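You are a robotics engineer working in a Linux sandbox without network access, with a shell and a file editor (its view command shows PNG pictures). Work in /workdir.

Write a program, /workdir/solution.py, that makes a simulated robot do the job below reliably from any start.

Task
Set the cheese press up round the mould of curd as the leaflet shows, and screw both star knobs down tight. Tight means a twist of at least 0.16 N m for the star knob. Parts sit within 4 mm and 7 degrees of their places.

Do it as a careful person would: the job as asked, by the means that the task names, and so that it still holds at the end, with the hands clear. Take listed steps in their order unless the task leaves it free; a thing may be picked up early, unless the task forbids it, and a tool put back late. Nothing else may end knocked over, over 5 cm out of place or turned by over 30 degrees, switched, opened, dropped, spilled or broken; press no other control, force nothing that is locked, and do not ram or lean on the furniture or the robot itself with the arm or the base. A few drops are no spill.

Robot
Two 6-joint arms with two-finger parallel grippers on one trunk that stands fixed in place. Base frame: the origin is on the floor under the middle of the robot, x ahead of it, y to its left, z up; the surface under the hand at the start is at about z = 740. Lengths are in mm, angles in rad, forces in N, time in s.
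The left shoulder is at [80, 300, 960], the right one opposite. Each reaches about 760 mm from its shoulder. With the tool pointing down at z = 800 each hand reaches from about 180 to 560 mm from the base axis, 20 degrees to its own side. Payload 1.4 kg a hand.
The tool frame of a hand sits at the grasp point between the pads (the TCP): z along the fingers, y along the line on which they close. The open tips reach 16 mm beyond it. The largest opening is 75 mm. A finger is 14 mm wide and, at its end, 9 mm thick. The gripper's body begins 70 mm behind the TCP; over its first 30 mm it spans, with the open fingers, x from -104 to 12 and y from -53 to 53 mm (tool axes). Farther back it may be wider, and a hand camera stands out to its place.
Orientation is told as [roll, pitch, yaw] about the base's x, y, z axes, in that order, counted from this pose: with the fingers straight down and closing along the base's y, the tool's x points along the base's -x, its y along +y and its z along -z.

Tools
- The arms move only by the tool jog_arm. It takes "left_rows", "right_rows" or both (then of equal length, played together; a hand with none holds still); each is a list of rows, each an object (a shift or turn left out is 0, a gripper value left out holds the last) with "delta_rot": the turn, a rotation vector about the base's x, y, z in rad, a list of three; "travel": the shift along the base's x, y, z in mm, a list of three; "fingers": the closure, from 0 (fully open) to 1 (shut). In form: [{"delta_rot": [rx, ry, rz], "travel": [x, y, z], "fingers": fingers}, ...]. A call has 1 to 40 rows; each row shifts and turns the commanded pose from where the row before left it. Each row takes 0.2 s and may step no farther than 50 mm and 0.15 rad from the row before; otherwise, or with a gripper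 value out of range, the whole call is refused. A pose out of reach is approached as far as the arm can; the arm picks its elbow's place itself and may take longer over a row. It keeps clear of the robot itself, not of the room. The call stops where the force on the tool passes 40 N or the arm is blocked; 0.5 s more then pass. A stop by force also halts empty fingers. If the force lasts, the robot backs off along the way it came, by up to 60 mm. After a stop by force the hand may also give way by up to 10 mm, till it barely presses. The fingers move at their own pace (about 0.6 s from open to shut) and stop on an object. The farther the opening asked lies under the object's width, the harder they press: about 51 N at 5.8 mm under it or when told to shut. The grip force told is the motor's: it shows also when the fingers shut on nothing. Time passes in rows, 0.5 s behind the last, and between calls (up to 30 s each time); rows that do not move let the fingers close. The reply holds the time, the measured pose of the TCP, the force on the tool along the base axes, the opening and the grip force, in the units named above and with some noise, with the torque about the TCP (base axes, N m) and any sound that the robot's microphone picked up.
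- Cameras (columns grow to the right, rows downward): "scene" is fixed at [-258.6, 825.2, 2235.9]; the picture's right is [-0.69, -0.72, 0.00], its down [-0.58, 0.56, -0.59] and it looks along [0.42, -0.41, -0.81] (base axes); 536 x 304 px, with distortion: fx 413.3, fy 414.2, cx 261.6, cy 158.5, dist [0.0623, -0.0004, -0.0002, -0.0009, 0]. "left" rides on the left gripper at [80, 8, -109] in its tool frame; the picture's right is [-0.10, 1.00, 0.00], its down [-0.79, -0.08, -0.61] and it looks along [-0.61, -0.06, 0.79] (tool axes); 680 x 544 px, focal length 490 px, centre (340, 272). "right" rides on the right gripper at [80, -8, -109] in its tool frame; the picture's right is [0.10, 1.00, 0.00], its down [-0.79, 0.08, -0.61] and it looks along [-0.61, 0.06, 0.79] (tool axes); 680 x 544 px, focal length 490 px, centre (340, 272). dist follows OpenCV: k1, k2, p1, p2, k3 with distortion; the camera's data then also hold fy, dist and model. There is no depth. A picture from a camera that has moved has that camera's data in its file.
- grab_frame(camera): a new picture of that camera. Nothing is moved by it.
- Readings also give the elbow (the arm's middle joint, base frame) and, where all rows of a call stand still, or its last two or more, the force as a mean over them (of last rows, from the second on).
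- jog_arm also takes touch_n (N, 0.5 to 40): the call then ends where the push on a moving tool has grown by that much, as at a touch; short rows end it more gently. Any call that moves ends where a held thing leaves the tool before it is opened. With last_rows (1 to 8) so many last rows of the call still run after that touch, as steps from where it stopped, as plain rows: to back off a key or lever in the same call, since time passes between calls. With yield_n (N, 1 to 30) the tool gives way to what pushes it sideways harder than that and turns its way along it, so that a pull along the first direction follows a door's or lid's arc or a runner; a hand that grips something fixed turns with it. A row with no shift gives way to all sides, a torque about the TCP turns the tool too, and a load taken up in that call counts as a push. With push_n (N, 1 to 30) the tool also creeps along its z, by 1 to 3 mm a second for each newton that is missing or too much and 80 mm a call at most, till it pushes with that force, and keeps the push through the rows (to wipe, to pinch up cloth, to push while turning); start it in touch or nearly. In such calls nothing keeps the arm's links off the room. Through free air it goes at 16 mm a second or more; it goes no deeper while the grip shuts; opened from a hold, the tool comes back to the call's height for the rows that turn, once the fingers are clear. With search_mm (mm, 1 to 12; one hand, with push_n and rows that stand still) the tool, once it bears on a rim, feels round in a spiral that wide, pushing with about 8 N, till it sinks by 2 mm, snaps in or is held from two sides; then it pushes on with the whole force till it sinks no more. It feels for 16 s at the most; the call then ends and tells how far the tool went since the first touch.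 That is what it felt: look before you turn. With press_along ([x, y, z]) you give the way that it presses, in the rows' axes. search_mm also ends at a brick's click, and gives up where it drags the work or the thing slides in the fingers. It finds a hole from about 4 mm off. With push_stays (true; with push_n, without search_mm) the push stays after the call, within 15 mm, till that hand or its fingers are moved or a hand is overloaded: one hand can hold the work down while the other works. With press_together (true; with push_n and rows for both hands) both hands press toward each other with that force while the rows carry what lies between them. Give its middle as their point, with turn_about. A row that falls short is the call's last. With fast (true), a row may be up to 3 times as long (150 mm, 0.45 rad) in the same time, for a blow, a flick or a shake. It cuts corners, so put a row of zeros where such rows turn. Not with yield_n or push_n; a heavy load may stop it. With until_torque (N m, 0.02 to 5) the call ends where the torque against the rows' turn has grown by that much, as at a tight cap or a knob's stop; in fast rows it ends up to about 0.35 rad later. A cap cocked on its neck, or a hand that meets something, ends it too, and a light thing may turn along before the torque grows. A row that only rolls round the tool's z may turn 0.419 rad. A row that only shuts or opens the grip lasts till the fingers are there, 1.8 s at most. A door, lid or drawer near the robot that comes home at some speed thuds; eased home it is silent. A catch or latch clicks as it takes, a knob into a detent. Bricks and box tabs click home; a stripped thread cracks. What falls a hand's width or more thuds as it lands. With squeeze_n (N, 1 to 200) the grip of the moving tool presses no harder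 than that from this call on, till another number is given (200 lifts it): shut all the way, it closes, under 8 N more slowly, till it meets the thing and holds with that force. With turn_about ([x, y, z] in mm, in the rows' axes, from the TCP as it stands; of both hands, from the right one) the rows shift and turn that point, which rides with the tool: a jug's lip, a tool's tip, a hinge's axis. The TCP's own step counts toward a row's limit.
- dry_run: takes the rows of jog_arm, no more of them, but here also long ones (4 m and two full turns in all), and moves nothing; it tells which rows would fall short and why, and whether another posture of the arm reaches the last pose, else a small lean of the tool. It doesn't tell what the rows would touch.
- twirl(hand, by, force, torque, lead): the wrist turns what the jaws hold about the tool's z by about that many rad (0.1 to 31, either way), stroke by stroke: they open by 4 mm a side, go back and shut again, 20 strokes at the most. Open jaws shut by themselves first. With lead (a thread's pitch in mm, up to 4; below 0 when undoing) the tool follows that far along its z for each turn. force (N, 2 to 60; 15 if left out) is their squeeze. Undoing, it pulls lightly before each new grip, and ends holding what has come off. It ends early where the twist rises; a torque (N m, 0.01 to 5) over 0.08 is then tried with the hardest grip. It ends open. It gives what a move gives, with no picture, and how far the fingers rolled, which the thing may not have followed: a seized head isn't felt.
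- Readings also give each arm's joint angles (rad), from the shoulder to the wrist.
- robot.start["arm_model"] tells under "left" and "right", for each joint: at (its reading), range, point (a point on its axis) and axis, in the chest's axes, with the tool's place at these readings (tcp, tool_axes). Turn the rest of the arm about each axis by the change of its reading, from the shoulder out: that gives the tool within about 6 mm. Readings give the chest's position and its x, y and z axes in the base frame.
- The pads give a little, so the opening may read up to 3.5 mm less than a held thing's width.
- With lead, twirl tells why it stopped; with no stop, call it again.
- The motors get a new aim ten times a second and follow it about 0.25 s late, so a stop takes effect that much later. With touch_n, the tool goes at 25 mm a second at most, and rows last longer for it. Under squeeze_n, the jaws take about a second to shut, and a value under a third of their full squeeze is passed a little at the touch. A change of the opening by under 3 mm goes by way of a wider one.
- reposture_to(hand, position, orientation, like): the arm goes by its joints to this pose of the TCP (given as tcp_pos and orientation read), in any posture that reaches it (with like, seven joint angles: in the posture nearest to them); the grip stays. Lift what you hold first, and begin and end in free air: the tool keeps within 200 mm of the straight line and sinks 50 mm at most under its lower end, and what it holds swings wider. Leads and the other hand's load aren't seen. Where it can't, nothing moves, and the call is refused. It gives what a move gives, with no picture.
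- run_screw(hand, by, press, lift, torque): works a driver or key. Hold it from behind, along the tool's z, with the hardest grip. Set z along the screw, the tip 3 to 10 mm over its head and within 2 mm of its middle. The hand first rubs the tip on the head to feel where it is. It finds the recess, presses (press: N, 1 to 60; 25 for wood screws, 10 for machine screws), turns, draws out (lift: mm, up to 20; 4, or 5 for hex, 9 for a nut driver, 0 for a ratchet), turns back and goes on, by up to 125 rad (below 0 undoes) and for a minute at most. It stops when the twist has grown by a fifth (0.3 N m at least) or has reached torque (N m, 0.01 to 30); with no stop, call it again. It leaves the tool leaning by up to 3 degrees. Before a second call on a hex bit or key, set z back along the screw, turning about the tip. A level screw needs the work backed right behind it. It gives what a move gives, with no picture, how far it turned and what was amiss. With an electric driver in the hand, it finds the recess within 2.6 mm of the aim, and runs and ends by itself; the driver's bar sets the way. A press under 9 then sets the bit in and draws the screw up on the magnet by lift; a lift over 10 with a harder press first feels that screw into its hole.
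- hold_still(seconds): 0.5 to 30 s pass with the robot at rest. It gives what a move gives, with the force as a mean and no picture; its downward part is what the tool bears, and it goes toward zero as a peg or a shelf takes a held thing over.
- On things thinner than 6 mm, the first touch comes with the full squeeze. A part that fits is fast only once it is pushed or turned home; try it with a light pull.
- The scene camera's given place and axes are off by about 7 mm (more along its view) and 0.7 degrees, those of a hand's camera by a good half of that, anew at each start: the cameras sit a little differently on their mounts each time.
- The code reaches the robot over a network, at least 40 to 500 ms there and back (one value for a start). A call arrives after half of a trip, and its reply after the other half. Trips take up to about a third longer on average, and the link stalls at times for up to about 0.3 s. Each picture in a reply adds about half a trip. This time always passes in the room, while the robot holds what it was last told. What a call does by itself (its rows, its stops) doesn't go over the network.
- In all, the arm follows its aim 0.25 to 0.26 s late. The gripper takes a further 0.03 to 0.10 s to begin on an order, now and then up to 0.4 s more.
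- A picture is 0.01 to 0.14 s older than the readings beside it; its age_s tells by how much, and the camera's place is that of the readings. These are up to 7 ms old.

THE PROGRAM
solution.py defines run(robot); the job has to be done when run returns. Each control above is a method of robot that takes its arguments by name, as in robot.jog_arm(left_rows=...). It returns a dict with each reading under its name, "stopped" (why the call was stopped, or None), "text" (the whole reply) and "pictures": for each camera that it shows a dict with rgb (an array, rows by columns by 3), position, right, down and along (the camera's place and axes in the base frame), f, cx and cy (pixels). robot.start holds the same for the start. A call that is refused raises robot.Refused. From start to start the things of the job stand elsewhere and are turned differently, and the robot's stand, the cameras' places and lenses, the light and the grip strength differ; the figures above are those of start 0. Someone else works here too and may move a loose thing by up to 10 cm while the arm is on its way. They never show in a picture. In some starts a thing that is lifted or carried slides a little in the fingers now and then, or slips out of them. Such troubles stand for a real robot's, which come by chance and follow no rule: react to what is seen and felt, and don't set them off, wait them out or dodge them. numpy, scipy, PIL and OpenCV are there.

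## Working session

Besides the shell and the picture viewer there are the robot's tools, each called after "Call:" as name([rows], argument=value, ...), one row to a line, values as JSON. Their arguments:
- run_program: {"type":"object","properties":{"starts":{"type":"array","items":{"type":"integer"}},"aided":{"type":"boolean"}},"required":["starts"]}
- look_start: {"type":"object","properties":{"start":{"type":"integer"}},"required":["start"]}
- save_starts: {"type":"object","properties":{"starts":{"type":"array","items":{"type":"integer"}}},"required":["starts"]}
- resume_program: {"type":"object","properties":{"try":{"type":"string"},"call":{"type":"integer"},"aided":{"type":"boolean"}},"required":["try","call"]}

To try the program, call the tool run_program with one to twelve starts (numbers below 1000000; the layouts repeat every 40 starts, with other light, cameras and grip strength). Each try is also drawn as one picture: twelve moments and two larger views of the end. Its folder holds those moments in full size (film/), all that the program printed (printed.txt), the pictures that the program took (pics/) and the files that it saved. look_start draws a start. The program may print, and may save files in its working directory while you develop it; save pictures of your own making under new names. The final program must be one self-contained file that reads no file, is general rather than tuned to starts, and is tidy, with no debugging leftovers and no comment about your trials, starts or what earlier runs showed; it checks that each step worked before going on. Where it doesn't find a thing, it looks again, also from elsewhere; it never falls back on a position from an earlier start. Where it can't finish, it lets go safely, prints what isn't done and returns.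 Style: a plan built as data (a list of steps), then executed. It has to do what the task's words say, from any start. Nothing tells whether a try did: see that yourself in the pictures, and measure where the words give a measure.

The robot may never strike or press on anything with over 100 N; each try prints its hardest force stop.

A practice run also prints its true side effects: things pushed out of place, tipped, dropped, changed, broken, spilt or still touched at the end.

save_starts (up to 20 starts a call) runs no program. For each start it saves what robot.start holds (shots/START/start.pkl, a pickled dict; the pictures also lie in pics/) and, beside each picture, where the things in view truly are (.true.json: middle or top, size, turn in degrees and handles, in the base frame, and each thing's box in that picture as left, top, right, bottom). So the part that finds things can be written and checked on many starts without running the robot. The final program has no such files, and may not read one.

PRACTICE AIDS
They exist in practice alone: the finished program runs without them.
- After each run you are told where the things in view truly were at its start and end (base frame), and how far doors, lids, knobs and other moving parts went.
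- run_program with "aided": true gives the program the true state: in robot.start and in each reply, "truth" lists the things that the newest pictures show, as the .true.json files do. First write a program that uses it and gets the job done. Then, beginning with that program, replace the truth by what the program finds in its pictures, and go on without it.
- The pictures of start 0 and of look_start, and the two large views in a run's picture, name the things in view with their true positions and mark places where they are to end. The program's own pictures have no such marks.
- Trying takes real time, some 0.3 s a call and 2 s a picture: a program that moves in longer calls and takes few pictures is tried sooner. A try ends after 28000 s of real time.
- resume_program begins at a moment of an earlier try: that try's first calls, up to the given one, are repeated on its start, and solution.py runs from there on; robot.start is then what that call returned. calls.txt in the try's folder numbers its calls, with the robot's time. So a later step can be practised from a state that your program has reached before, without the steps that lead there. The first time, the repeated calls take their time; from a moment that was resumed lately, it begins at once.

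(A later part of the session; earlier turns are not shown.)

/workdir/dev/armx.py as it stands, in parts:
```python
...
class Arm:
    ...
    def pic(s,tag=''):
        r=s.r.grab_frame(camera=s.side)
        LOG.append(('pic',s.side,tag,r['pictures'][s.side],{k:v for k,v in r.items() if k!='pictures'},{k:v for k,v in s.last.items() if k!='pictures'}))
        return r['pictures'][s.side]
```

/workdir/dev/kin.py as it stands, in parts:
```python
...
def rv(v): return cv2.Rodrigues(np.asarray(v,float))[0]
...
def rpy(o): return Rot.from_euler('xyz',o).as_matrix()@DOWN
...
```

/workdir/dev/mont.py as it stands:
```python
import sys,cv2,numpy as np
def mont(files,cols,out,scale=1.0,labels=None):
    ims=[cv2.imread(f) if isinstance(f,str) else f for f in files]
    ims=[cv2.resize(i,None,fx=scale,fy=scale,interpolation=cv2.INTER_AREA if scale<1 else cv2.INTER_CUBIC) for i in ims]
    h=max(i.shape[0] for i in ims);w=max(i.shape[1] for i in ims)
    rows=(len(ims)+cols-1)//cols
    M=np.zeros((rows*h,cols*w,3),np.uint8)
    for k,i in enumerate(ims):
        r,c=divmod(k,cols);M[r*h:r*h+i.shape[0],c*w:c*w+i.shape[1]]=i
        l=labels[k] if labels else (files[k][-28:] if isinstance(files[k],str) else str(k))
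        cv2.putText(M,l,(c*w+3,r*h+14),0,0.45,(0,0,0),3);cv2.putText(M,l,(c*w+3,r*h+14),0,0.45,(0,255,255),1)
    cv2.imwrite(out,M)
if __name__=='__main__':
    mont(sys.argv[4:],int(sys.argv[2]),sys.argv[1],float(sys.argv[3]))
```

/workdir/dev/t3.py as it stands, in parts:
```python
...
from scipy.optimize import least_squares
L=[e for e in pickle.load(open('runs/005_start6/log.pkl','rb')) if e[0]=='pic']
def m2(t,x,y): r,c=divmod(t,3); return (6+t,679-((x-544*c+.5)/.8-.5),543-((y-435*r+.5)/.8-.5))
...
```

View /workdir/dev/m1.png

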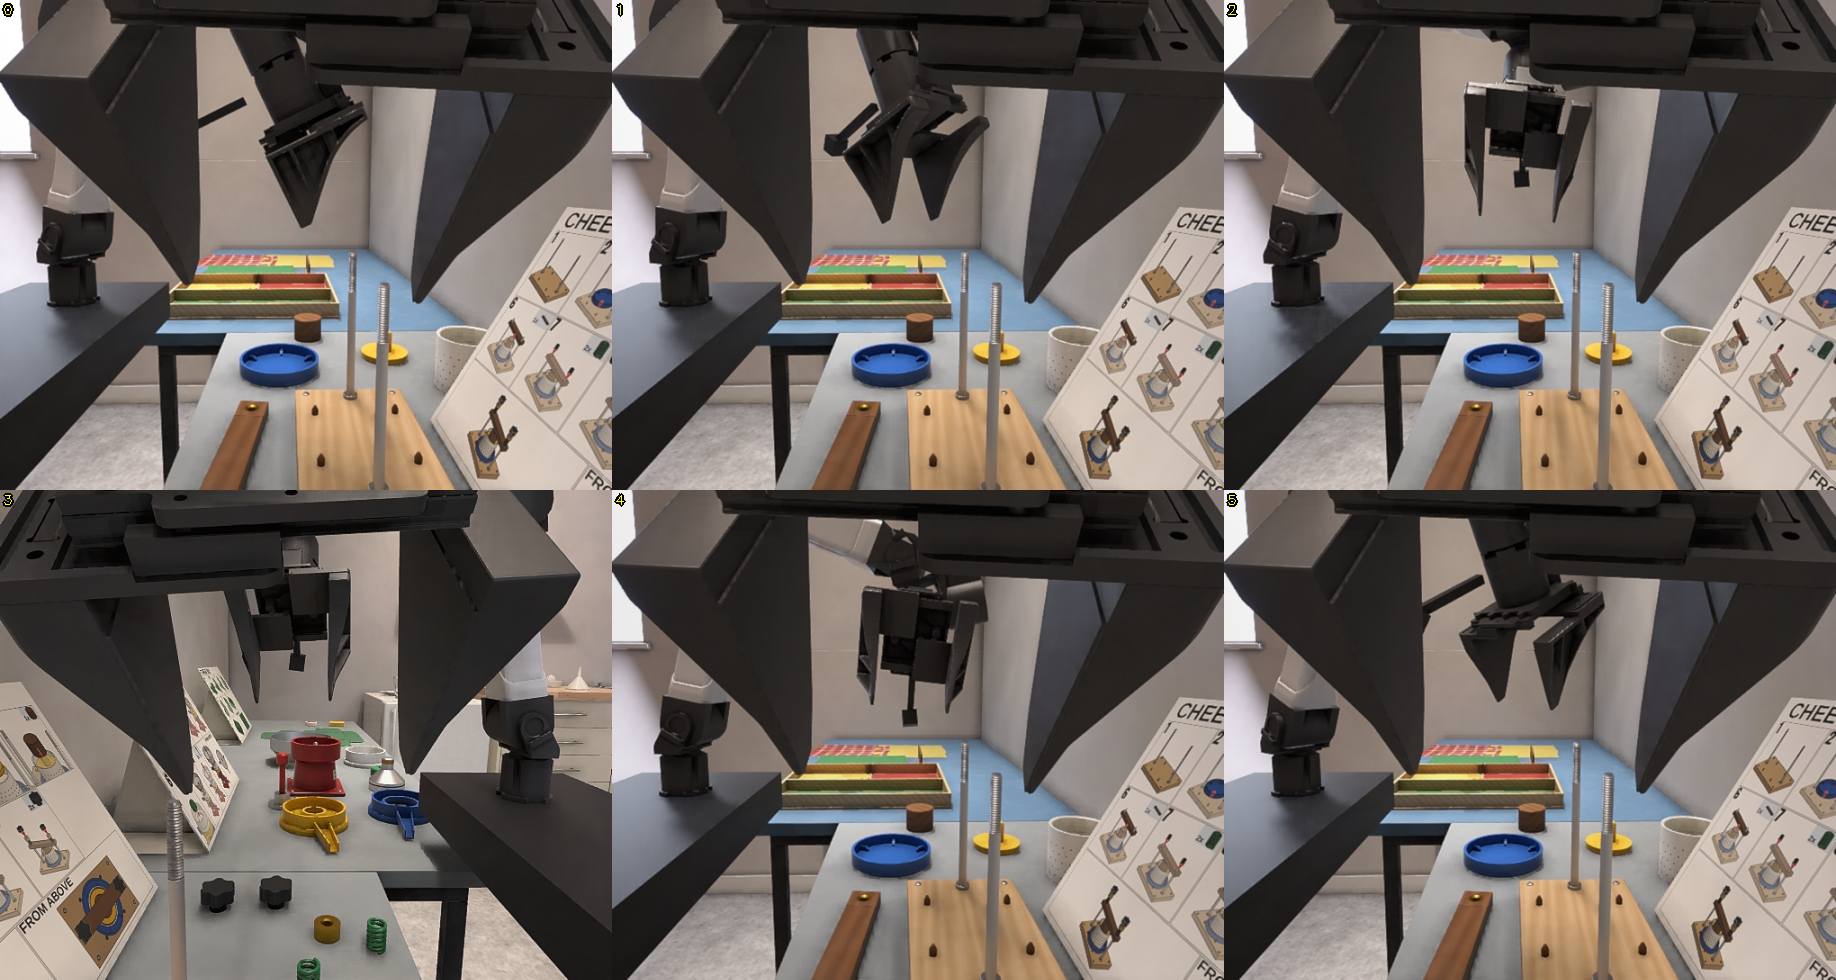

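View /workdir/dev/m2.png

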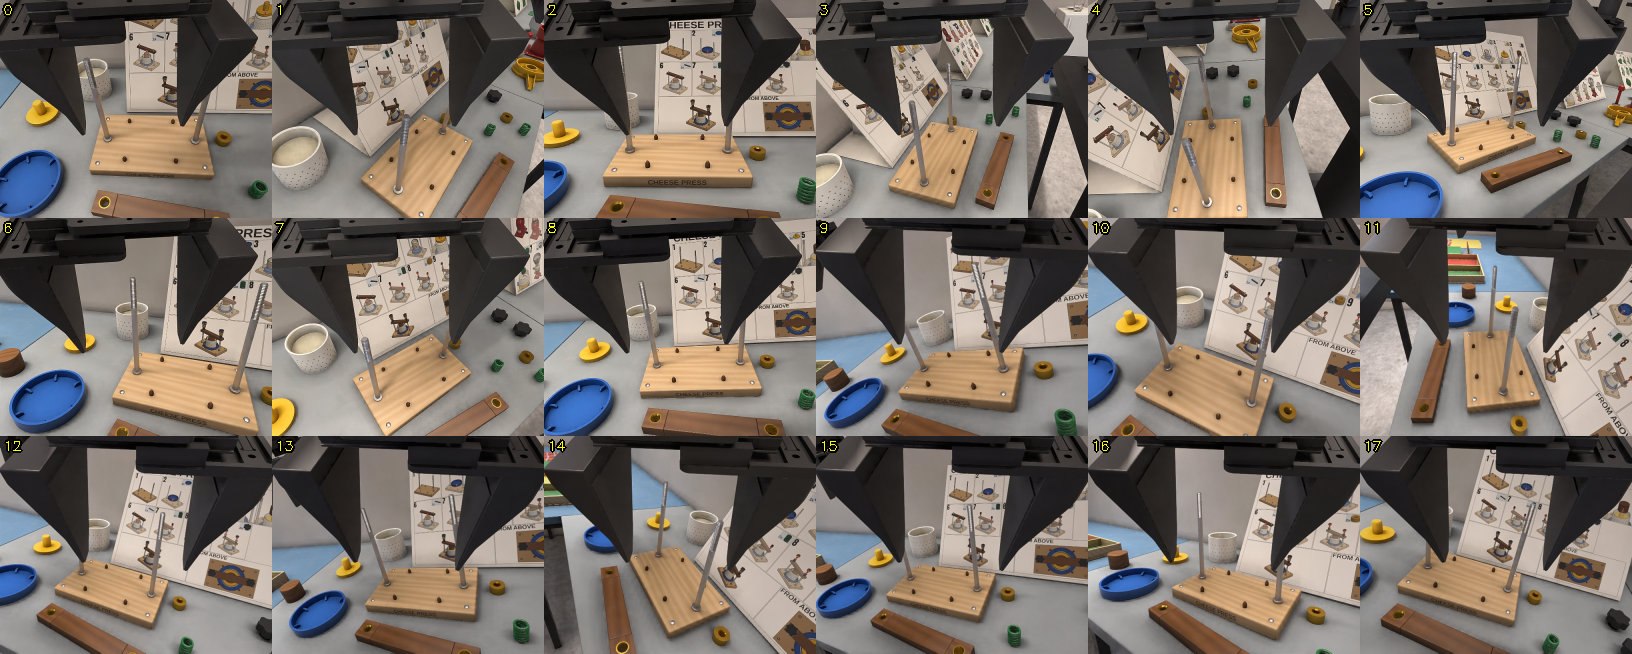

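```bash
cd /workdir; cat > dev/t6.py <<'E'
import sys,json; sys.path.insert(0,'dev')
from kin import *
from mont import mont
def balance(rgb):
    f=rgb.astype(np.float32)+4
    s=f[::4,::4].reshape(-1,3);m=s.mean(1);s=s[(m>70)&(m<235)]
    c=np.log(s[:,[0,2]]/s[:,[1]]);c0=np.zeros(2)
    for rad in (0.22,0.12,0.07,0.05):
        k=np.linalg.norm(c-c0,axis=1)<rad
        c0=np.median(c[k],0)
    g=np.median(s[k,1])
    return c0,g,k.mean()
ims=[]
for s in range(40):
    d=pickle.load(open(f'shots/{s}/start.pkl','rb'));o=[]
    for c in ('left','right'):
        rgb=d['pictures'][c]['rgb'];c0,g,fr=balance(rgb);o+=[c0.round(2),g,round(fr,2)]
        if s>=7 and len(ims)<42: ims.append(rgb[::-1,::-1,::-1].copy())
    if s<14:print(s,*o)
mont(ims,7,'dev/m1.png',0.4)
E
python3 dev/t6.py
```

```text
0 [-0.01  0.  ] 195.0 0.68 [ 0.03 -0.03] 181.0 0.83
1 [ 0.02 -0.03] 171.0 0.56 [-0.02 -0.03] 150.0 0.84
2 [ 0.02 -0.09] 155.0 0.53 [ 0.02 -0.06] 144.0 0.9
3 [ 0.03 -0.04] 163.0 0.54 [ 0.02 -0.01] 156.0 0.81
4 [ 0.03 -0.08] 169.0 0.49 [ 0.02 -0.03] 176.0 0.74
5 [ 0.04 -0.03] 134.0 0.58 [ 0.06 -0.04] 159.0 0.83
6 [ 0.04 -0.07] 152.0 0.7 [ 0.02 -0.07] 139.0 0.93
7 [ 0.03 -0.07] 151.0 0.4 [ 0.02 -0.05] 160.0 0.65
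8 [ 0.01 -0.01] 163.0 0.53 [ 0.02 -0.03] 149.0 0.78
9 [ 0.01 -0.01] 161.0 0.46 [ 0.03 -0.03] 145.0 0.74
10 [ 0.02 -0.02] 157.0 0.54 [ 0.03 -0.06] 146.0 0.76
11 [ 0.03 -0.06] 164.0 0.39 [ 0.06 -0.07] 154.0 0.69
12 [ 0.02 -0.06] 179.0 0.64 [ 0.04 -0.08] 158.0 0.9
13 [ 0.07 -0.06] 168.0 0.59 [ 0.09 -0.09] 160.0 0.85
```

View /workdir/dev/m1.png

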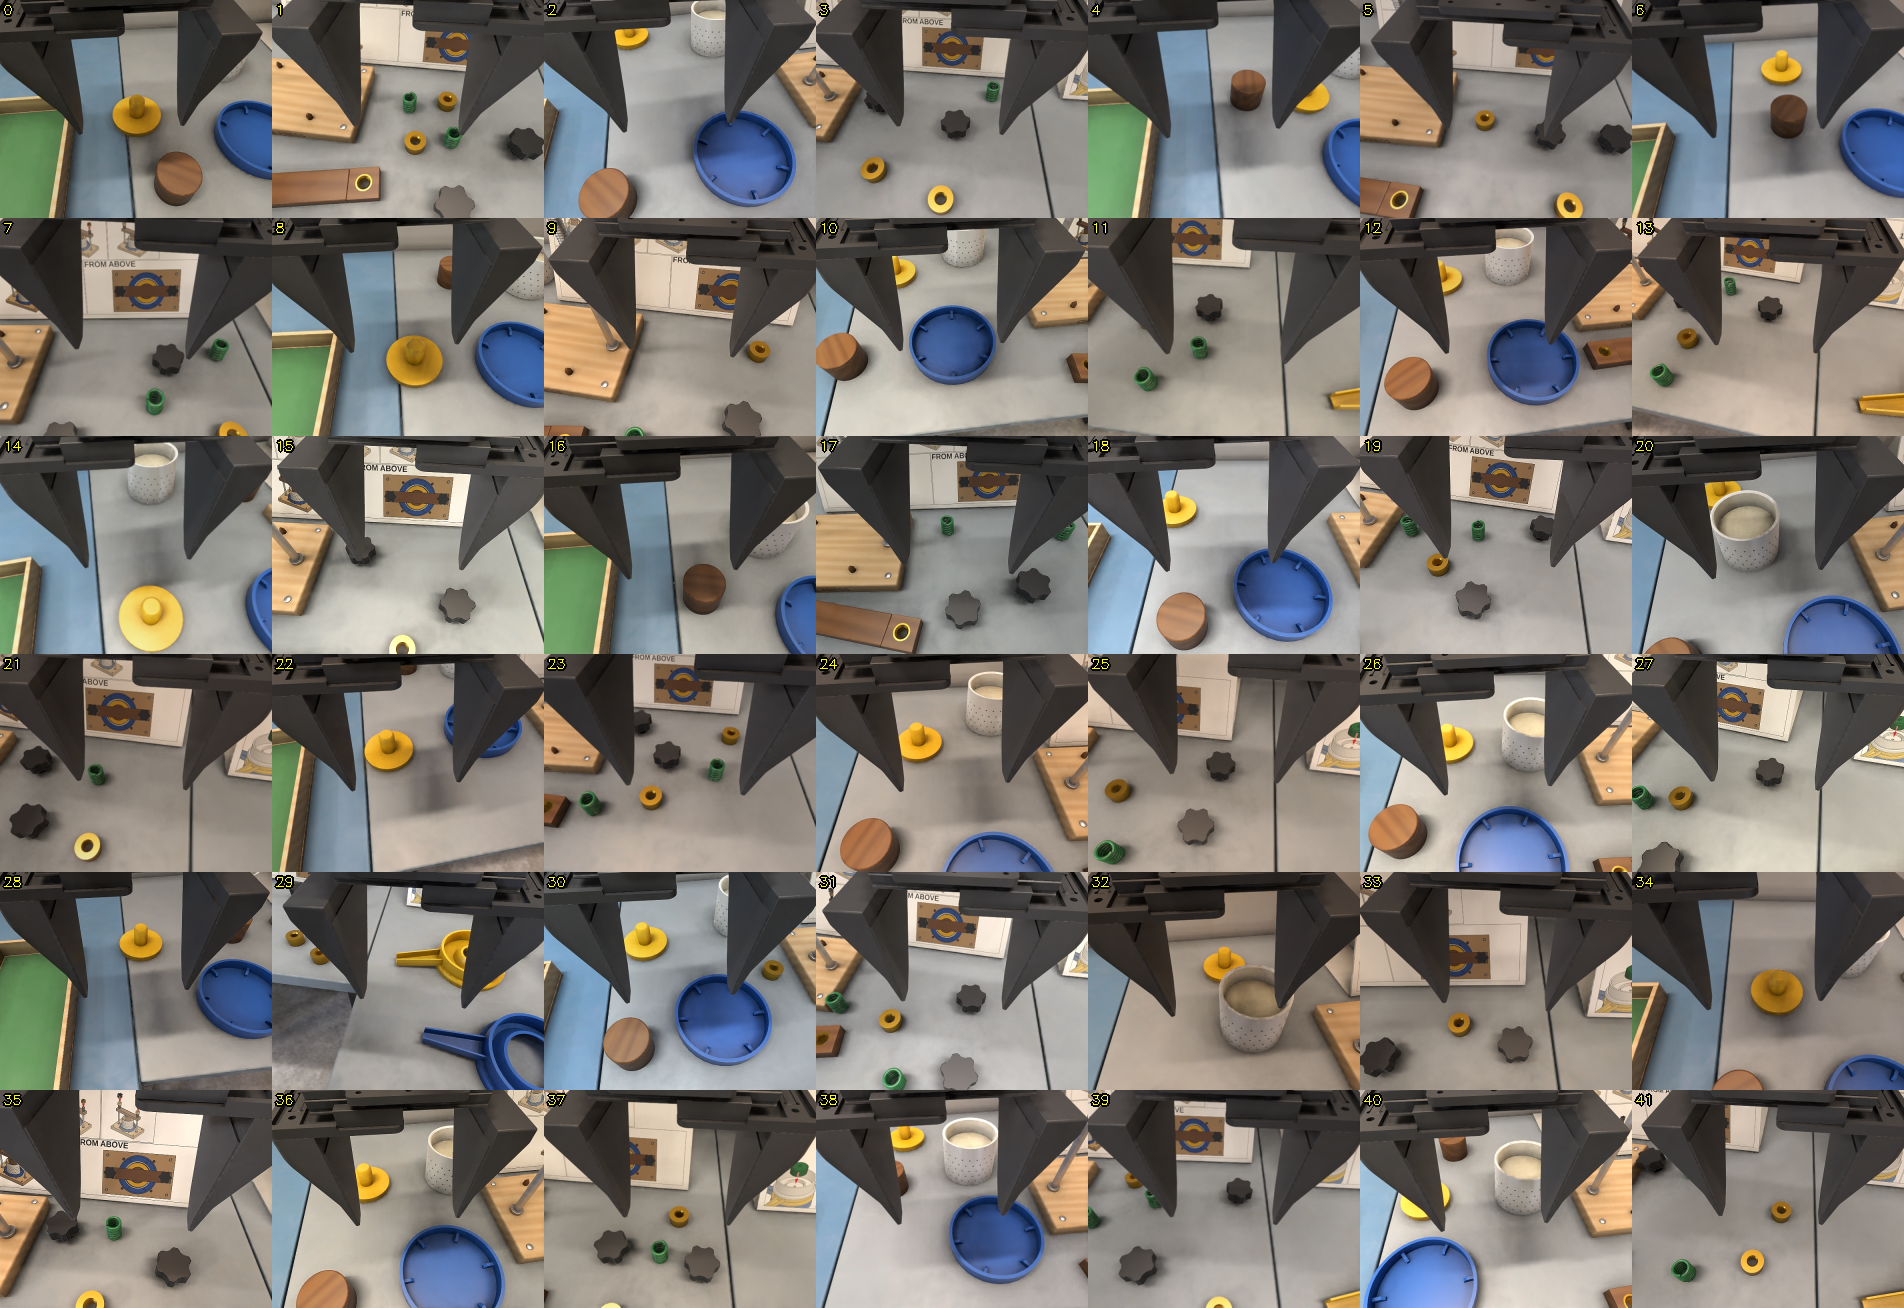

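```bash
cd /workdir; cat > dev/t7.py <<'E'
import sys,json; sys.path.insert(0,'dev')
from kin import *
from mont import mont
L=[e for e in pickle.load(open('runs/005_start6/log.pkl','rb')) if e[0]=='pic']
def up(i,g=0.6):
    a=(255*(L[i][3]['rgb'][::-1,::-1,::-1]/255.)**g).astype(np.uint8).copy()
    for x in range(0,680,50): cv2.line(a,(x,0),(x,5),(0,0,255));cv2.putText(a,str(x),(x,540),0,.3,(0,0,255))
    for y in range(0,544,50): cv2.putText(a,str(y),(0,y),0,.3,(0,0,255))
    return a
mont([up(4),up(10),up(9),up(13)],2,'dev/m1.png',1.3)
E
python3 dev/t7.py
```

```text
(no output)
```

View /workdir/dev/m1.png

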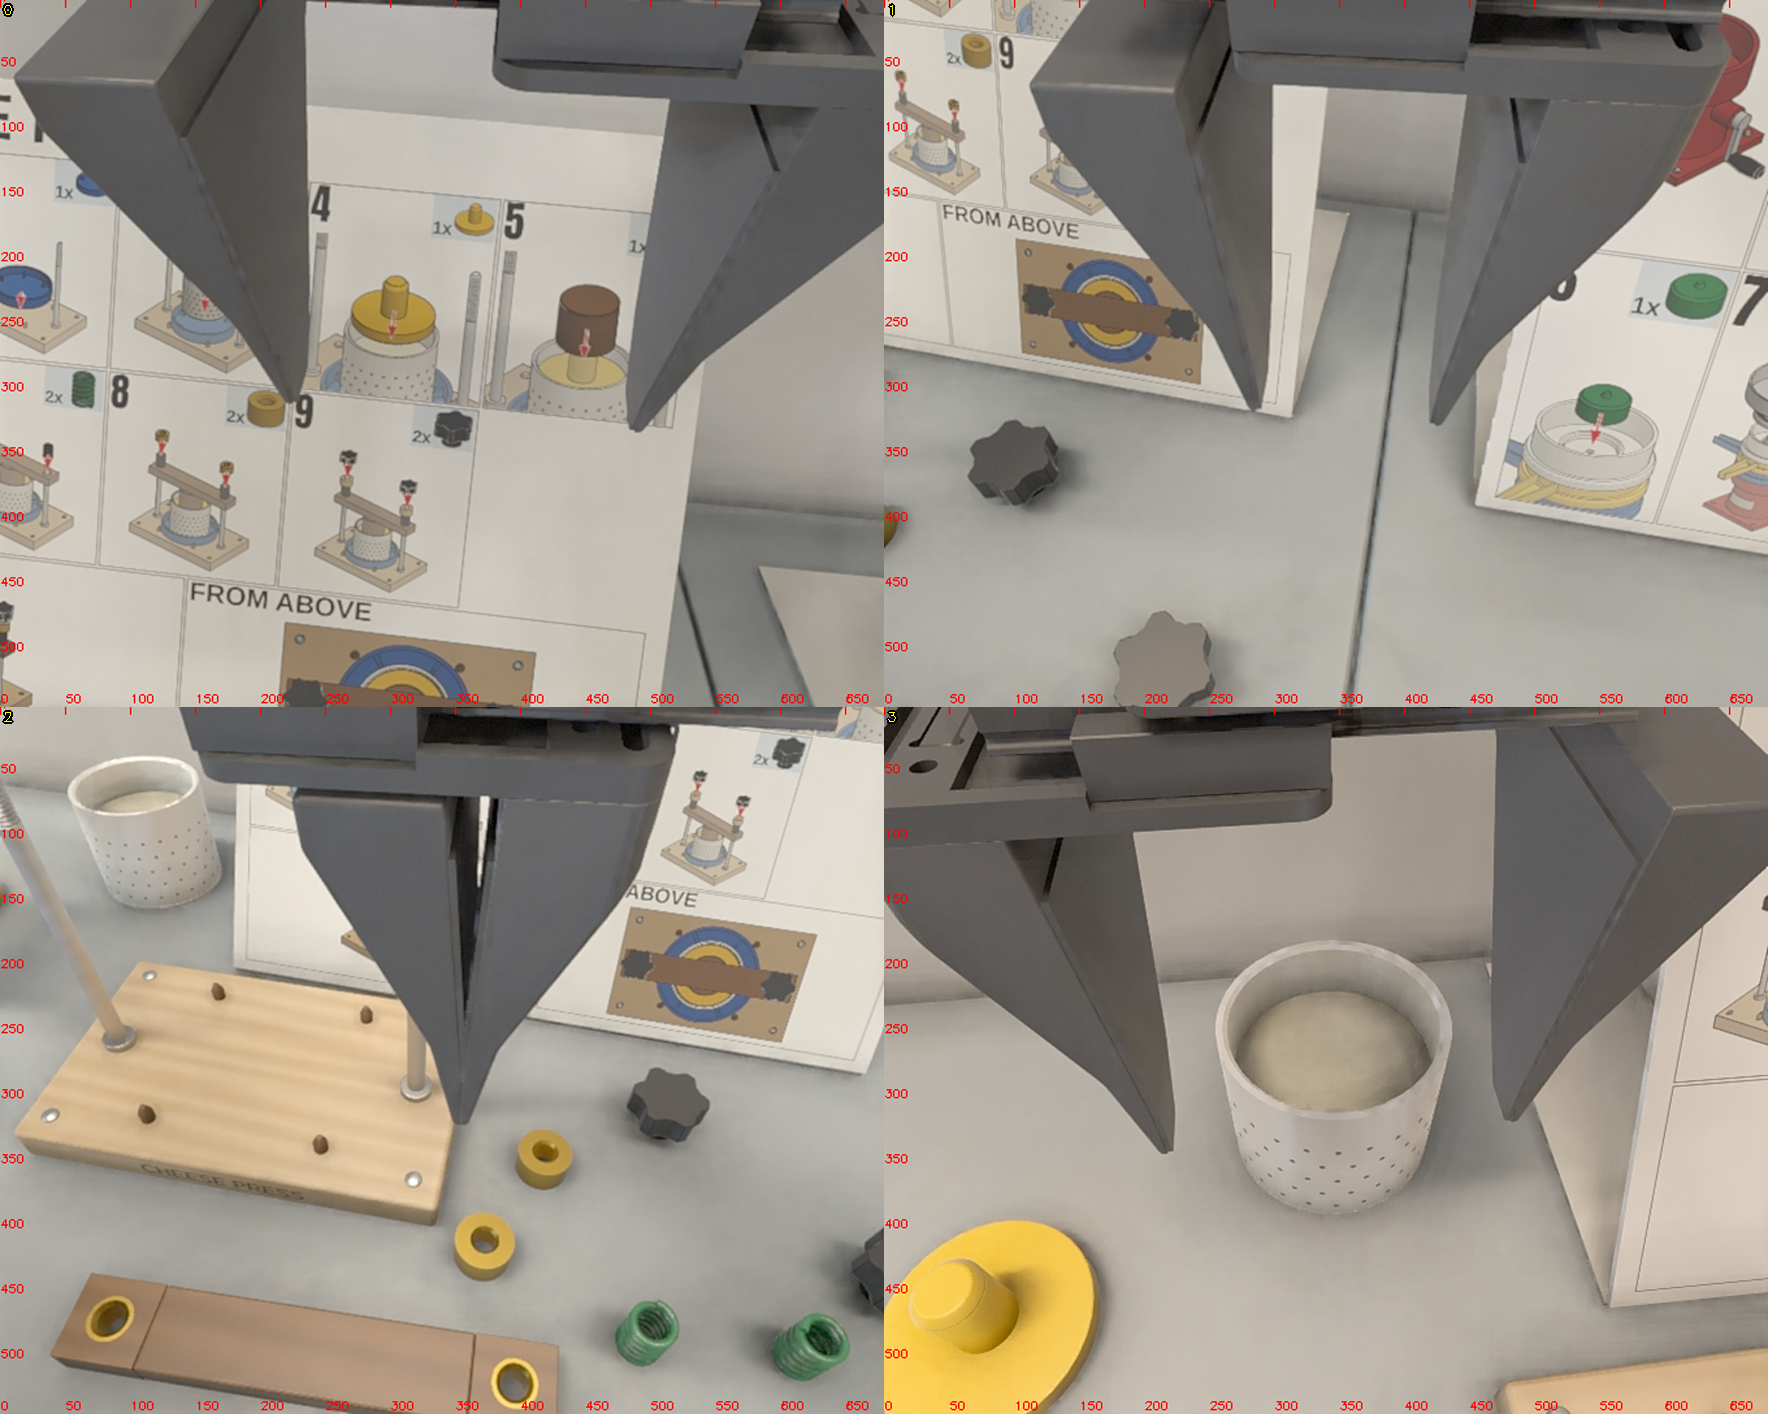

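```bash
cd /workdir; cat > dev/t8.py <<'E'
import sys,json; sys.path.insert(0,'dev')
from kin import *
C=np.array([[0.1,1,0],[-0.79,0.08,-0.61],[-0.61,0.06,0.79]]).T
L=[e for e in pickle.load(open('runs/006_start1/log.pkl','rb')) if e[0]=='pic']
for sd in ('left','right'):
    Cs=[];ts=[]
    for s in range(40):
        d=pickle.load(open(f'shots/{s}/start.pkl','rb'));p=d['pictures'][sd];R=rpy(d[sd+'_orientation'])
        Cs.append(R.T@np.array([p['right'],p['down'],p['along']]).T);ts.append(R.T@(p['position']-d[sd+'_tcp_pos']))
    print(sd,np.mean(Cs,0).T.round(4),np.std(Cs,0).max(),np.mean(ts,0).round(2),np.std(ts,0).round(2))
C=np.mean(Cs,0);t=np.mean(ts,0)
off=[(0,0),(884,0),(0,707)];W=[75.1,38.2,0]
V={'Atip':(1,[(292,402),(1257,409),(460,1124)]),'Aknee':(1,[(243,334),(1215,345),(431,1057)]),'Ash':(1,[None,(1050,142),(300,845)]),'Atop':(1,[(15,77),(1032,85),(294,795)]),'Aitop':(1,[(157,81),(1174,90),(449,797)]),'Akink':(1,[(180,134),(1192,145),(452,852)]),
'Afar':(1,[(308,365),(1270,375),None]),
'Btip':(-1,[(636,431),(1436,423),(463,1124)]),'Bknee':(-1,[(700,362),(1479,352),(497,1051)]),'Bkink':(-1,[(777,170),(1520,163),(497,870)]),'Bfar':(-1,[(628,398),(1431,390),None]),'Bsh':(-1,[None,(1668,186),(634,891)]),
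'rack':(-1,[(495,80),(1234,75),(205,777)]),'rack2':(-1,[None,(1700,105),(655,805)])}
for n,(s,o) in V.items():
    A=np.zeros((3,3));b=np.zeros(3)
    for k,x in enumerate(o):
        if x is None: continue
        u,v=680-(x[0]-off[k][0]+.5)/1.3,544-(x[1]-off[k][1]+.5)/1.3
        d=C@[(u-340)/489.8,(v-272)/489.8,1];d/=np.linalg.norm(d);M=np.eye(3)-np.outer(d,d);A+=M;b+=M@(t-[0,s*W[k]/2,0])
    print(n,np.linalg.solve(A,b).round(1))
E
python3 dev/t8.py
```

```text
left [[-9.740e-02  9.952e-01  1.000e-04]
 [-7.869e-01 -7.690e-02 -6.123e-01]
 [-6.094e-01 -5.970e-02  7.906e-01]] 0.001160514245595072 [  80.57    7.86 -109.47] [1.17 1.32 0.21]
right [[ 9.770e-02  9.952e-01  2.000e-04]
 [-7.869e-01  7.740e-02 -6.122e-01]
 [-6.093e-01  5.970e-02  7.907e-01]] 0.0011130614243842986 [  80.01   -7.79 -109.17] [0.46 0.38 0.39]
Atip [ 5.5 -4.5  9.7]
Aknee [  4.3   1.9 -11.5]
Ash [  6.4  18.8 -57.9]
Atop [  5.7  18.6 -65.2]
Aitop [  6.6  -1.2 -66.3]
Akink [  6.5  -1.8 -58.5]
Afar [-4.7 -5.8 10. ]
Btip [ 5.2 -5.3 10.1]
Bknee [  4.7 -10.6 -15.2]
Bkink [  4.4  -8.  -56.2]
Bfar [-4.9 -4.8 12.1]
Bsh [  8.6 -26.3 -56.8]
rack [  3.7  30.5 -66.6]
rack2 [  5.3 -26.7 -66.7]
```

```bash
cd /workdir; cat > dev/t9.py <<'E'
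import sys,json,collections; sys.path.insert(0,'dev')
from kin import *
def balance(rgb):
    f=rgb.astype(np.float32)+4
    s=f[::4,::4].reshape(-1,3);m=s.mean(1);s=s[(m>70)&(m<235)]
    c=np.log(s[:,[0,2]]/s[:,[1]]);c0=np.array([0.03,-0.04])
    for rad in (0.15,0.1,0.06):
        k=np.linalg.norm(c-c0,axis=1)<rad
        c0=np.median(c[k],0)
    g=np.median(s[k,1])
    return rgb.astype(np.float32)/(g*np.exp([c0[0],0,c0[1]])).astype(np.float32)
D=collections.defaultdict(list)
def add(n,h,px): D[n].append(np.median(h[px].reshape(-1,3),0))
for s in range(40):
    d=pickle.load(open(f'shots/{s}/start.pkl','rb'))
    for c in ('left','right'):
        h=cv2.cvtColor(cv2.blur(balance(d['pictures'][c]['rgb']),(3,3)),cv2.COLOR_RGB2HSV)
        for t in json.load(open(f'shots/{s}/pics/000_{c}.true.json'))['things']:
            if 'box' not in t: continue
            a,b,e,f=t['box'];x=h[b:f,a:e].reshape(-1,3)
            if 'knob' in t['name']:
                if f<230 and a>0 and e<680 and b>0: D[t['name']].append(h[(b+f)//2-3:(b+f)//2+3,(a+e)//2-3:(a+e)//2+3].reshape(-1,3))
                continue
            if 'mould' in t['name']: x=x[(x[:,1]>0.1)&(x[:,2]>0.6)&(x[:,0]<70)]
            else: x=x[x[:,1]>0.2]
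            if len(x)>100:D[t['name']].append(x[::max(1,len(x)//200)])
        D['finger'].append(h[430:450,40:60].reshape(-1,3))
for s in (1,3):
  for e in pickle.load(open(f'runs/006_start{s}/log.pkl','rb')):
    if e[0]=='pic' and e[2]=='cal':
        h=cv2.cvtColor(cv2.blur(balance(e[3]['rgb']),(3,3)),cv2.COLOR_RGB2HSV)[100:180,290:390].reshape(-1,3);D['board'].append(h[h[:,1]>0.2][::10])
for n,l in D.items():
    x=np.vstack(l);print('%-18s'%n,len(l),*[np.percentile(x[:,k],[2,10,50,90,98]).round(2 if k else 0) for k in range(3)])
E
python3 dev/t9.py
```

```text
whey tray          38 [218. 219. 221. 224. 227.] [0.3  0.43 0.6  0.77 0.86] [0.39 0.55 0.94 1.24 1.43]
curd mould         30 [22. 27. 39. 42. 46.] [0.1  0.11 0.17 0.23 0.26] [0.64 0.74 0.99 1.29 1.38]
pusher block       35 [ 20.  22.  25.  27. 208.] [0.23 0.31 0.47 0.54 0.56] [0.26 0.34 0.75 1.11 1.23]
pressure bar       25 [21. 23. 24. 31. 41.] [0.25 0.37 0.49 0.6  0.85] [0.24 0.29 0.73 0.98 1.19]
finger             80 [  3.  12. 249. 345. 357.] [0.01 0.02 0.04 0.08 0.1 ] [0.25 0.28 0.36 0.45 0.54]
brass collar       58 [31. 35. 40. 54. 67.] [0.22 0.32 0.72 0.8  0.98] [0.33 0.44 0.81 1.55 1.63]
press spring       45 [113. 122. 131. 138. 145.] [0.22 0.28 0.41 0.52 0.62] [0.18 0.28 0.5  0.8  0.98]
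cream spout        11 [36. 37. 41. 44. 46.] [0.25 0.48 0.69 0.88 0.99] [0.4  0.59 1.07 1.38 1.58]
separator leaflet  16 [  7.  17.  42. 218. 226.] [0.2  0.22 0.38 0.46 0.48] [0.05 0.1  1.1  1.28 1.35]
press follower     38 [36. 39. 43. 49. 65.] [0.24 0.52 0.79 0.87 0.95] [0.49 0.69 1.31 1.52 1.59]
press leaflet      53 [ 20.  23.  31.  40. 226.] [0.21 0.23 0.4  0.5  0.69] [0.32 0.46 0.78 1.08 1.37]
linen tray         23 [ 30.  32. 116. 209. 210.] [0.23 0.27 0.32 0.37 0.43] [0.36 0.48 0.8  1.11 1.51]
star knob          16 [ 8. 14. 20. 25. 27.] [0.06 0.06 0.09 0.12 0.13] [0.33 0.41 0.55 0.63 0.66]
skim milk spout    2 [218. 219. 221. 225. 226.] [0.24 0.35 0.6  0.8  0.89] [0.33 0.46 0.68 1.18 1.42]
board              72 [28. 31. 33. 34. 35.] [0.31 0.34 0.37 0.41 0.47] [0.46 0.7  1.29 1.42 1.49]
```

```bash
cd /workdir; cat > dev/vis.py <<'E'
TABLE=740.0
UP=np.array([0.,0.,1.])
def unit(v): return v/np.linalg.norm(v,axis=-1,keepdims=True)
def sample(img,uv):
    uv=np.asarray(uv,np.float32)
    if uv.ndim==2: return sample(img,uv[:,None])[:,0]
    return cv2.remap(img,uv[...,0],uv[...,1],cv2.INTER_LINEAR,borderMode=cv2.BORDER_CONSTANT)
class Ring:
    def __init__(s,r,z,x=0,y=0,n=None,w=1.): s.r,s.c,s.n,s.w=r,np.array([x,y,z],float),n or int(np.clip(2*r,16,72)),w
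    def edges(s,eye):
        a=np.arange(s.n)*2*np.pi/s.n;z=0*a
        return s.c+s.r*np.c_[np.cos(a),np.sin(a),z],np.c_[-np.sin(a),np.cos(a),z]
    def hides(s,eye,P): return np.zeros(len(P),bool)
class Wall:
    def __init__(s,r,z0,z1,x=0,y=0,n=None,w=1.): s.r,s.z0,s.z1,s.c,s.w=r,z0,z1,np.array([x,y],float),w;s.n=int(np.clip((z1-z0)/3,2,30)) if n is None else n
    def edges(s,eye):
        d=eye[:2]-s.c;D=max(np.hypot(*d),s.r*1.001);a=np.arctan2(d[1],d[0])+np.array([-1,1])*np.arccos(s.r/D)
        z=s.z0+(s.z1-s.z0)*(np.arange(s.n)+.5)/max(s.n,1)
        xy=np.repeat(s.c+s.r*np.c_[np.cos(a),np.sin(a)],s.n,0)
        return np.c_[xy,np.tile(z,2)],np.tile(UP,(2*s.n,1))
    def hides(s,eye,P):
        o=eye[:2]-s.c;d=P-eye;a=(d[:,:2]**2).sum(1)+1e-9;b=d[:,:2]@o;disc=b*b-a*(o@o-(s.r-.15)**2)
        q=np.sqrt(np.maximum(disc,0));dz=np.where(np.abs(d[:,2])<1e-6,1e-6,d[:,2]);za,zb=(s.z0+.15-eye[2])/dz,(s.z1-.15-eye[2])/dz
        return (disc>0)&(np.maximum(np.maximum((-b-q)/a,np.minimum(za,zb)),0)<np.minimum(np.minimum((-b+q)/a,np.maximum(za,zb)),1))
class Line:
    def __init__(s,a,b,n=None,w=1.): s.a,s.b,s.w=np.array(a,float),np.array(b,float),w;s.n=n or int(np.clip(np.linalg.norm(s.b-s.a)/5,3,40))
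    def edges(s,eye):
        u=(np.arange(s.n)+.5)/s.n
        return s.a+u[:,None]*(s.b-s.a),np.tile(unit(s.b-s.a),(s.n,1))
    def hides(s,eye,P): return np.zeros(len(P),bool)
class Box:
    def __init__(s,hx,hy,z0,z1,w=1.):
        s.lo,s.hi,s.w=np.array([-hx,-hy,z0],float),np.array([hx,hy,z1],float),w
        c=[(hx,hy),(-hx,hy),(-hx,-hy),(hx,-hy)]
        ls=[Line((*c[i],z),(*c[i-1],z)) for i in range(4) for z in (z0,z1)]+[Line((*k,z0),(*k,z1)) for k in c]
        s.P,s.T=map(np.vstack,zip(*[l.edges(None) for l in ls]))
    def edges(s,eye): return s.P,s.T
    def hides(s,eye,P):
        d=P-eye;d=np.where(np.abs(d)<1e-6,1e-6,d);a,b=(s.lo+.15-eye)/d,(s.hi-.15-eye)/d
        return np.maximum(np.minimum(a,b).max(1),0)<np.minimum(np.maximum(a,b).min(1),1)
class Body:
    def __init__(s,shape,p,R=np.eye(3)): s.shape,s.p,s.R=shape,np.array(p,float),R
    def local(s,P): return (P-s.p)@s.R
    def edges(s,eye):
        e=s.local(eye);E=[k.edges(e) for k in s.shape]
        return np.vstack([a for a,b in E])@s.R.T+s.p,np.vstack([b for a,b in E])@s.R.T,np.concatenate([np.full(len(a),k.w) for (a,b),k in zip(E,s.shape)])
    def hides(s,eye,P):
        e,Q=s.local(eye),s.local(P)
        return np.any([k.hides(e,Q) for k in s.shape],0)
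    def moved(s,x): return Body(s.shape,s.p+x[:3],rv(x[3:])@s.R)
FINGER=np.array([[5.5,0,16],[-5.5,0,16],[5.5,1,16],[5.5,6.5,-7],[7,23.5,-52],[7,23.5,-75],[7,0,-75],[-60,0,-60],[-12,0,-5]],float)
RACK=np.array([[x,y,z] for x in (8,-30) for y in (-37,24) for z in (-60,-80)],float)
class View:
    def __init__(s,pic,side,width):
        s.side,s.width,s.f,s.c=side,width,pic['f'],np.array([pic['cx'],pic['cy']])-.5
        s.t0,s.C0=np.array(pic['position']),Rot.from_matrix(np.array([pic['right'],pic['down'],pic['along']]).T).as_matrix()
        s.t,s.C=s.t0,s.C0;s.rgb=pic['rgb']
        f=s.rgb.astype(np.float32)
        px=f[::4,::4].reshape(-1,3)+4;px=px[(px.mean(1)>70)&(px.mean(1)<235)]
        c=np.log(px[:,[0,2]]/px[:,[1]]);c0=np.array([0.03,-0.04])
        for rad in (0.15,0.1,0.06):
            k=np.linalg.norm(c-c0,axis=1)<rad;c0=np.median(c[k],0)
        f=f/(np.median(px[k,1])*np.exp([c0[0],0,c0[1]])).astype(np.float32)
        s.hsv=cv2.cvtColor(cv2.blur(f,(3,3)),cv2.COLOR_RGB2HSV)
        g=np.sqrt(cv2.GaussianBlur(f,(0,0),0.7)+0.05)
        s.feat=cv2.transform(g,np.array([[33,34,33],[110,-110,0],[55,55,-110]],np.float32))
        s.free=np.ones(f.shape[:2],np.float32)
    def project(s,P):
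        c=(P-s.t)@s.C
        return s.f*c[...,:2]/np.maximum(c[...,2:],1)+s.c
    def ray(s,uv):
        uv=np.asarray(uv,float);return np.concatenate([(uv-s.c)/s.f,np.ones(uv.shape[:-1]+(1,))],-1)@s.C.T
    def onplane(s,uv,z):
        d=s.ray(uv);return s.t+d*((z-s.t[2])/np.minimum(d[...,2:],-1e-3))
    def mask_gripper(s,mt,mC,margin=5):
        m=np.zeros(s.free.shape,np.uint8);k=1 if s.side=='right' else -1
        for P in [(FINGER+[0,s.width/2,0])*[1,sg,1] for sg in (1,-1)]+[(RACK+[0,s.width/2,0])*[1,-k,1]]:
            c=(P-mt)@mC;uv=s.f*c[:,:2]/c[:,2:]+s.c
            cv2.fillConvexPoly(m,cv2.convexHull(uv.round().astype(np.int32)),1)
        m[-12:]=1
        s.free=1-cv2.dilate(m,np.ones((2*margin+1,)*2,np.uint8)).astype(np.float32)
        s.free[:2]=s.free[:,:2]=s.free[:,-2:]=0
    def profiles(s,uv,n,reach):
        d=np.arange(-reach-1,reach+1.01,.5);tg=n[:,::-1]*[1,-1]
        g=uv[:,None]+d[None,:,None]*n[:,None]
        v=sum(sample(s.feat,g+k*tg[:,None]) for k in (-1.5,0,1.5))/3
        return d[2:-2],np.linalg.norm(v[:,3:-1]-v[:,1:-3],axis=2)*(sample(s.free,g)[:,2:-2]>.99)
    def outline(s,body,others=()):
        P,T,w=body.edges(s.t);uv=s.project(P);tg=s.project(P+.1*T)-uv;L=np.linalg.norm(tg,axis=1)
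        n=tg[:,::-1]*[-1,1]/np.maximum(L,1e-9)[:,None]
        ok=(sample(s.free,uv)>.99)&((P-s.t)@s.C[:,2]>20)&(w>0)
        for b in (body,*others): ok&=~b.hides(s.t,P)
        return P[ok],uv[ok],n[ok],w[ok],ok
def fit(views,body,sigma,steps=(6,4,2.5,1.5,1,1),others=()):
    x=np.zeros(6);prior=np.diag(1/np.maximum(sigma,1e-6)**2)
    for sg in steps:
        b=body.moved(x);A=[];D=[];W=[];n_all=0
        for v in views:
            P,uv,n,w,ok=v.outline(b,others)
            if len(P)<3: continue
            d,e=v.profiles(uv,n,np.ceil(2.5*sg))
            peak=(e[:,1:-1]>=e[:,:-2])&(e[:,1:-1]>e[:,2:])
            q=e[:,1:-1]**2;q=q/(q+EDGE**2)*peak*np.exp(-.5*(d[1:-1]/sg/1.5)**2)
            k=q.argmax(1);i=np.arange(len(k));a,m,c=e[i,k],e[i,k+1],e[i,k+2]
            D.append(d[k+1]+.25*np.clip((a-c)/np.minimum(a-2*m+c,-1e-6),-1,1));W.append(w*m*m/(m*m+EDGE**2)*peak[i,k]);n_all+=w.sum()
            G=np.stack([((v.project(P+.01*u)-uv)*n).sum(1)*100 for u in np.eye(3)],1)
            A.append(np.c_[G,np.cross(P-b.p,G)])
        if not A: return body,0.,np.zeros((6,6)),0
        A,D,W=np.vstack(A),np.concatenate(D),np.concatenate(W);dx=np.zeros(6)
        for c in (1,.7,.5,.5):
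            w=W/(1+((D-A@dx)/(c*sg))**2)**2
            H=A.T@(A*w[:,None])/(2*sg)**2
            dx=np.linalg.solve(H+prior,A.T@(w*D)/(2*sg)**2-prior@x)
        x=x+dx
    return body.moved(x),float((W*(np.abs(D-A@dx)<1)).sum()/n_all),H,len(D)
EDGE=2.0
def shift_search(v,body,reach,others=()):
    P,uv,n,w,ok=v.outline(body,others)
    gx,gy=[cv2.GaussianBlur(cv2.Sobel(v.feat,-1,a,1-a)/8,(0,0),1.) for a in (1,0)]
    g=np.arange(-reach,reach+1,2.);S=np.stack(np.meshgrid(g,g),-1).reshape(-1,2)
    Q=uv[:,None]+S[None]
    e=(np.square(sample(gx,Q)*n[:,0,None,None]+sample(gy,Q)*n[:,1,None,None]).sum(2));fr=sample(v.free,Q)
    sc=(e/(e+EDGE**2)*fr*w[:,None]).sum(0)/((fr*w[:,None]).sum(0)+.15*w.sum())
    return S[sc.argmax()],sc.max()
def draw(v,bodies,img=None,z=1):
    img=v.rgb[:,:,::-1].copy() if img is None else img
    img=(img*(0.6+0.4*v.free[...,None])).astype(np.uint8)
    img=cv2.resize(img,None,fx=z,fy=z,interpolation=cv2.INTER_CUBIC)
    for b in bodies:
        for u in v.outline(b,[o for o in bodies if o is not b])[1]: cv2.circle(img,tuple((((u+.5)*z-.5)*16).round().astype(int).tolist()),10,(0,0,255),-1,cv2.LINE_AA,4)
    return img[::-1,::-1].copy()
def mount0(side):
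    k=1 if side=='right' else -1
    return np.array([80,-7.8*k,-109.2]),Rot.from_matrix(np.array([[.0976*k,.9952,0],[-.7869,.0772*k,-.6122],[-.6093,.0597*k,.7907]]).T).as_matrix()
E
cat > dev/lib.py <<'E'
import sys,json,collections,glob,time
sys.path.insert(0,'/workdir/dev')
from mont import mont
exec(open('/workdir/dev/kin.py').read());exec(open('/workdir/dev/vis.py').read())
np.set_printoptions(linewidth=200,suppress=True)
E
cat > dev/t10.py <<'E'
from lib import *
def fingers(w):
    sh=[]
    for s in (1,-1):
        f=lambda p:(p[0],s*(p[1]+w/2),p[2])
        for a,b in SEG: sh.append(Line(f(a),f(b),14))
    return sh
SEG=[((5.4,1,16),(5.4,6.3,-7)),((5.4,6.3,-7),(7,23,-52)),((-5,0,15),(-30,0,-30))]
ims=[]
for s in range(12):
    d=pickle.load(open(f'shots/{s}/start.pkl','rb'));sd=('left','right')[s%2]
    v=View(d['pictures'][sd],sd,d[sd+'_gripper_width']);v.t,v.C=mount0(sd)
    b=Body(fingers(v.width),[0,0,0])
    S,sc=shift_search(v,b,40);b=b.moved(np.r_[v.C[:,:2]@S*120/v.f,0,0,0])
    b,sc2,H,n=fit([v],b,np.r_[8,8,8,0,0,0],(8,6,4,2.5,1.5,1,1));print(s,S,round(sc,2),b.p.round(1),round(sc2,2))
    ims.append(draw(v,[b])[:380])
mont(ims,3,'dev/m1.png',0.9)
E
python3 dev/t10.py
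```

```text
0 [-14.  14.] 0.41 [-3.3 -3.6  1.6] 0.51
1 [-12.  32.] 0.46 [-6.2 -2.3 -3.4] 0.41
2 [10.  2.] 0.47 [-3.2  1.5  6.6] 0.54
3 [10. 12.] 0.45 [-0.8  2.  -4.1] 0.41
4 [-10.  16.] 0.42 [-4.  -2.5  0.5] 0.51
5 [ 8. 10.] 0.4 [-3.   1.9  2.1] 0.45
6 [-10.  -4.] 0.57 [-0.5 -2.7  3.7] 0.45
7 [2. 4.] 0.46 [-2.3  0.1  3. ] 0.5
8 [ 4. 10.] 0.42 [-4.8  1.4  2.9] 0.5
9 [ 4. 14.] 0.41 [-3.   1.7 -2.6] 0.42
10 [  0. -10.] 0.62 [ 0.8 -0.   2. ] 0.46
11 [-4. -6.] 0.5 [ 1.8 -0.9 -2.1] 0.49
```

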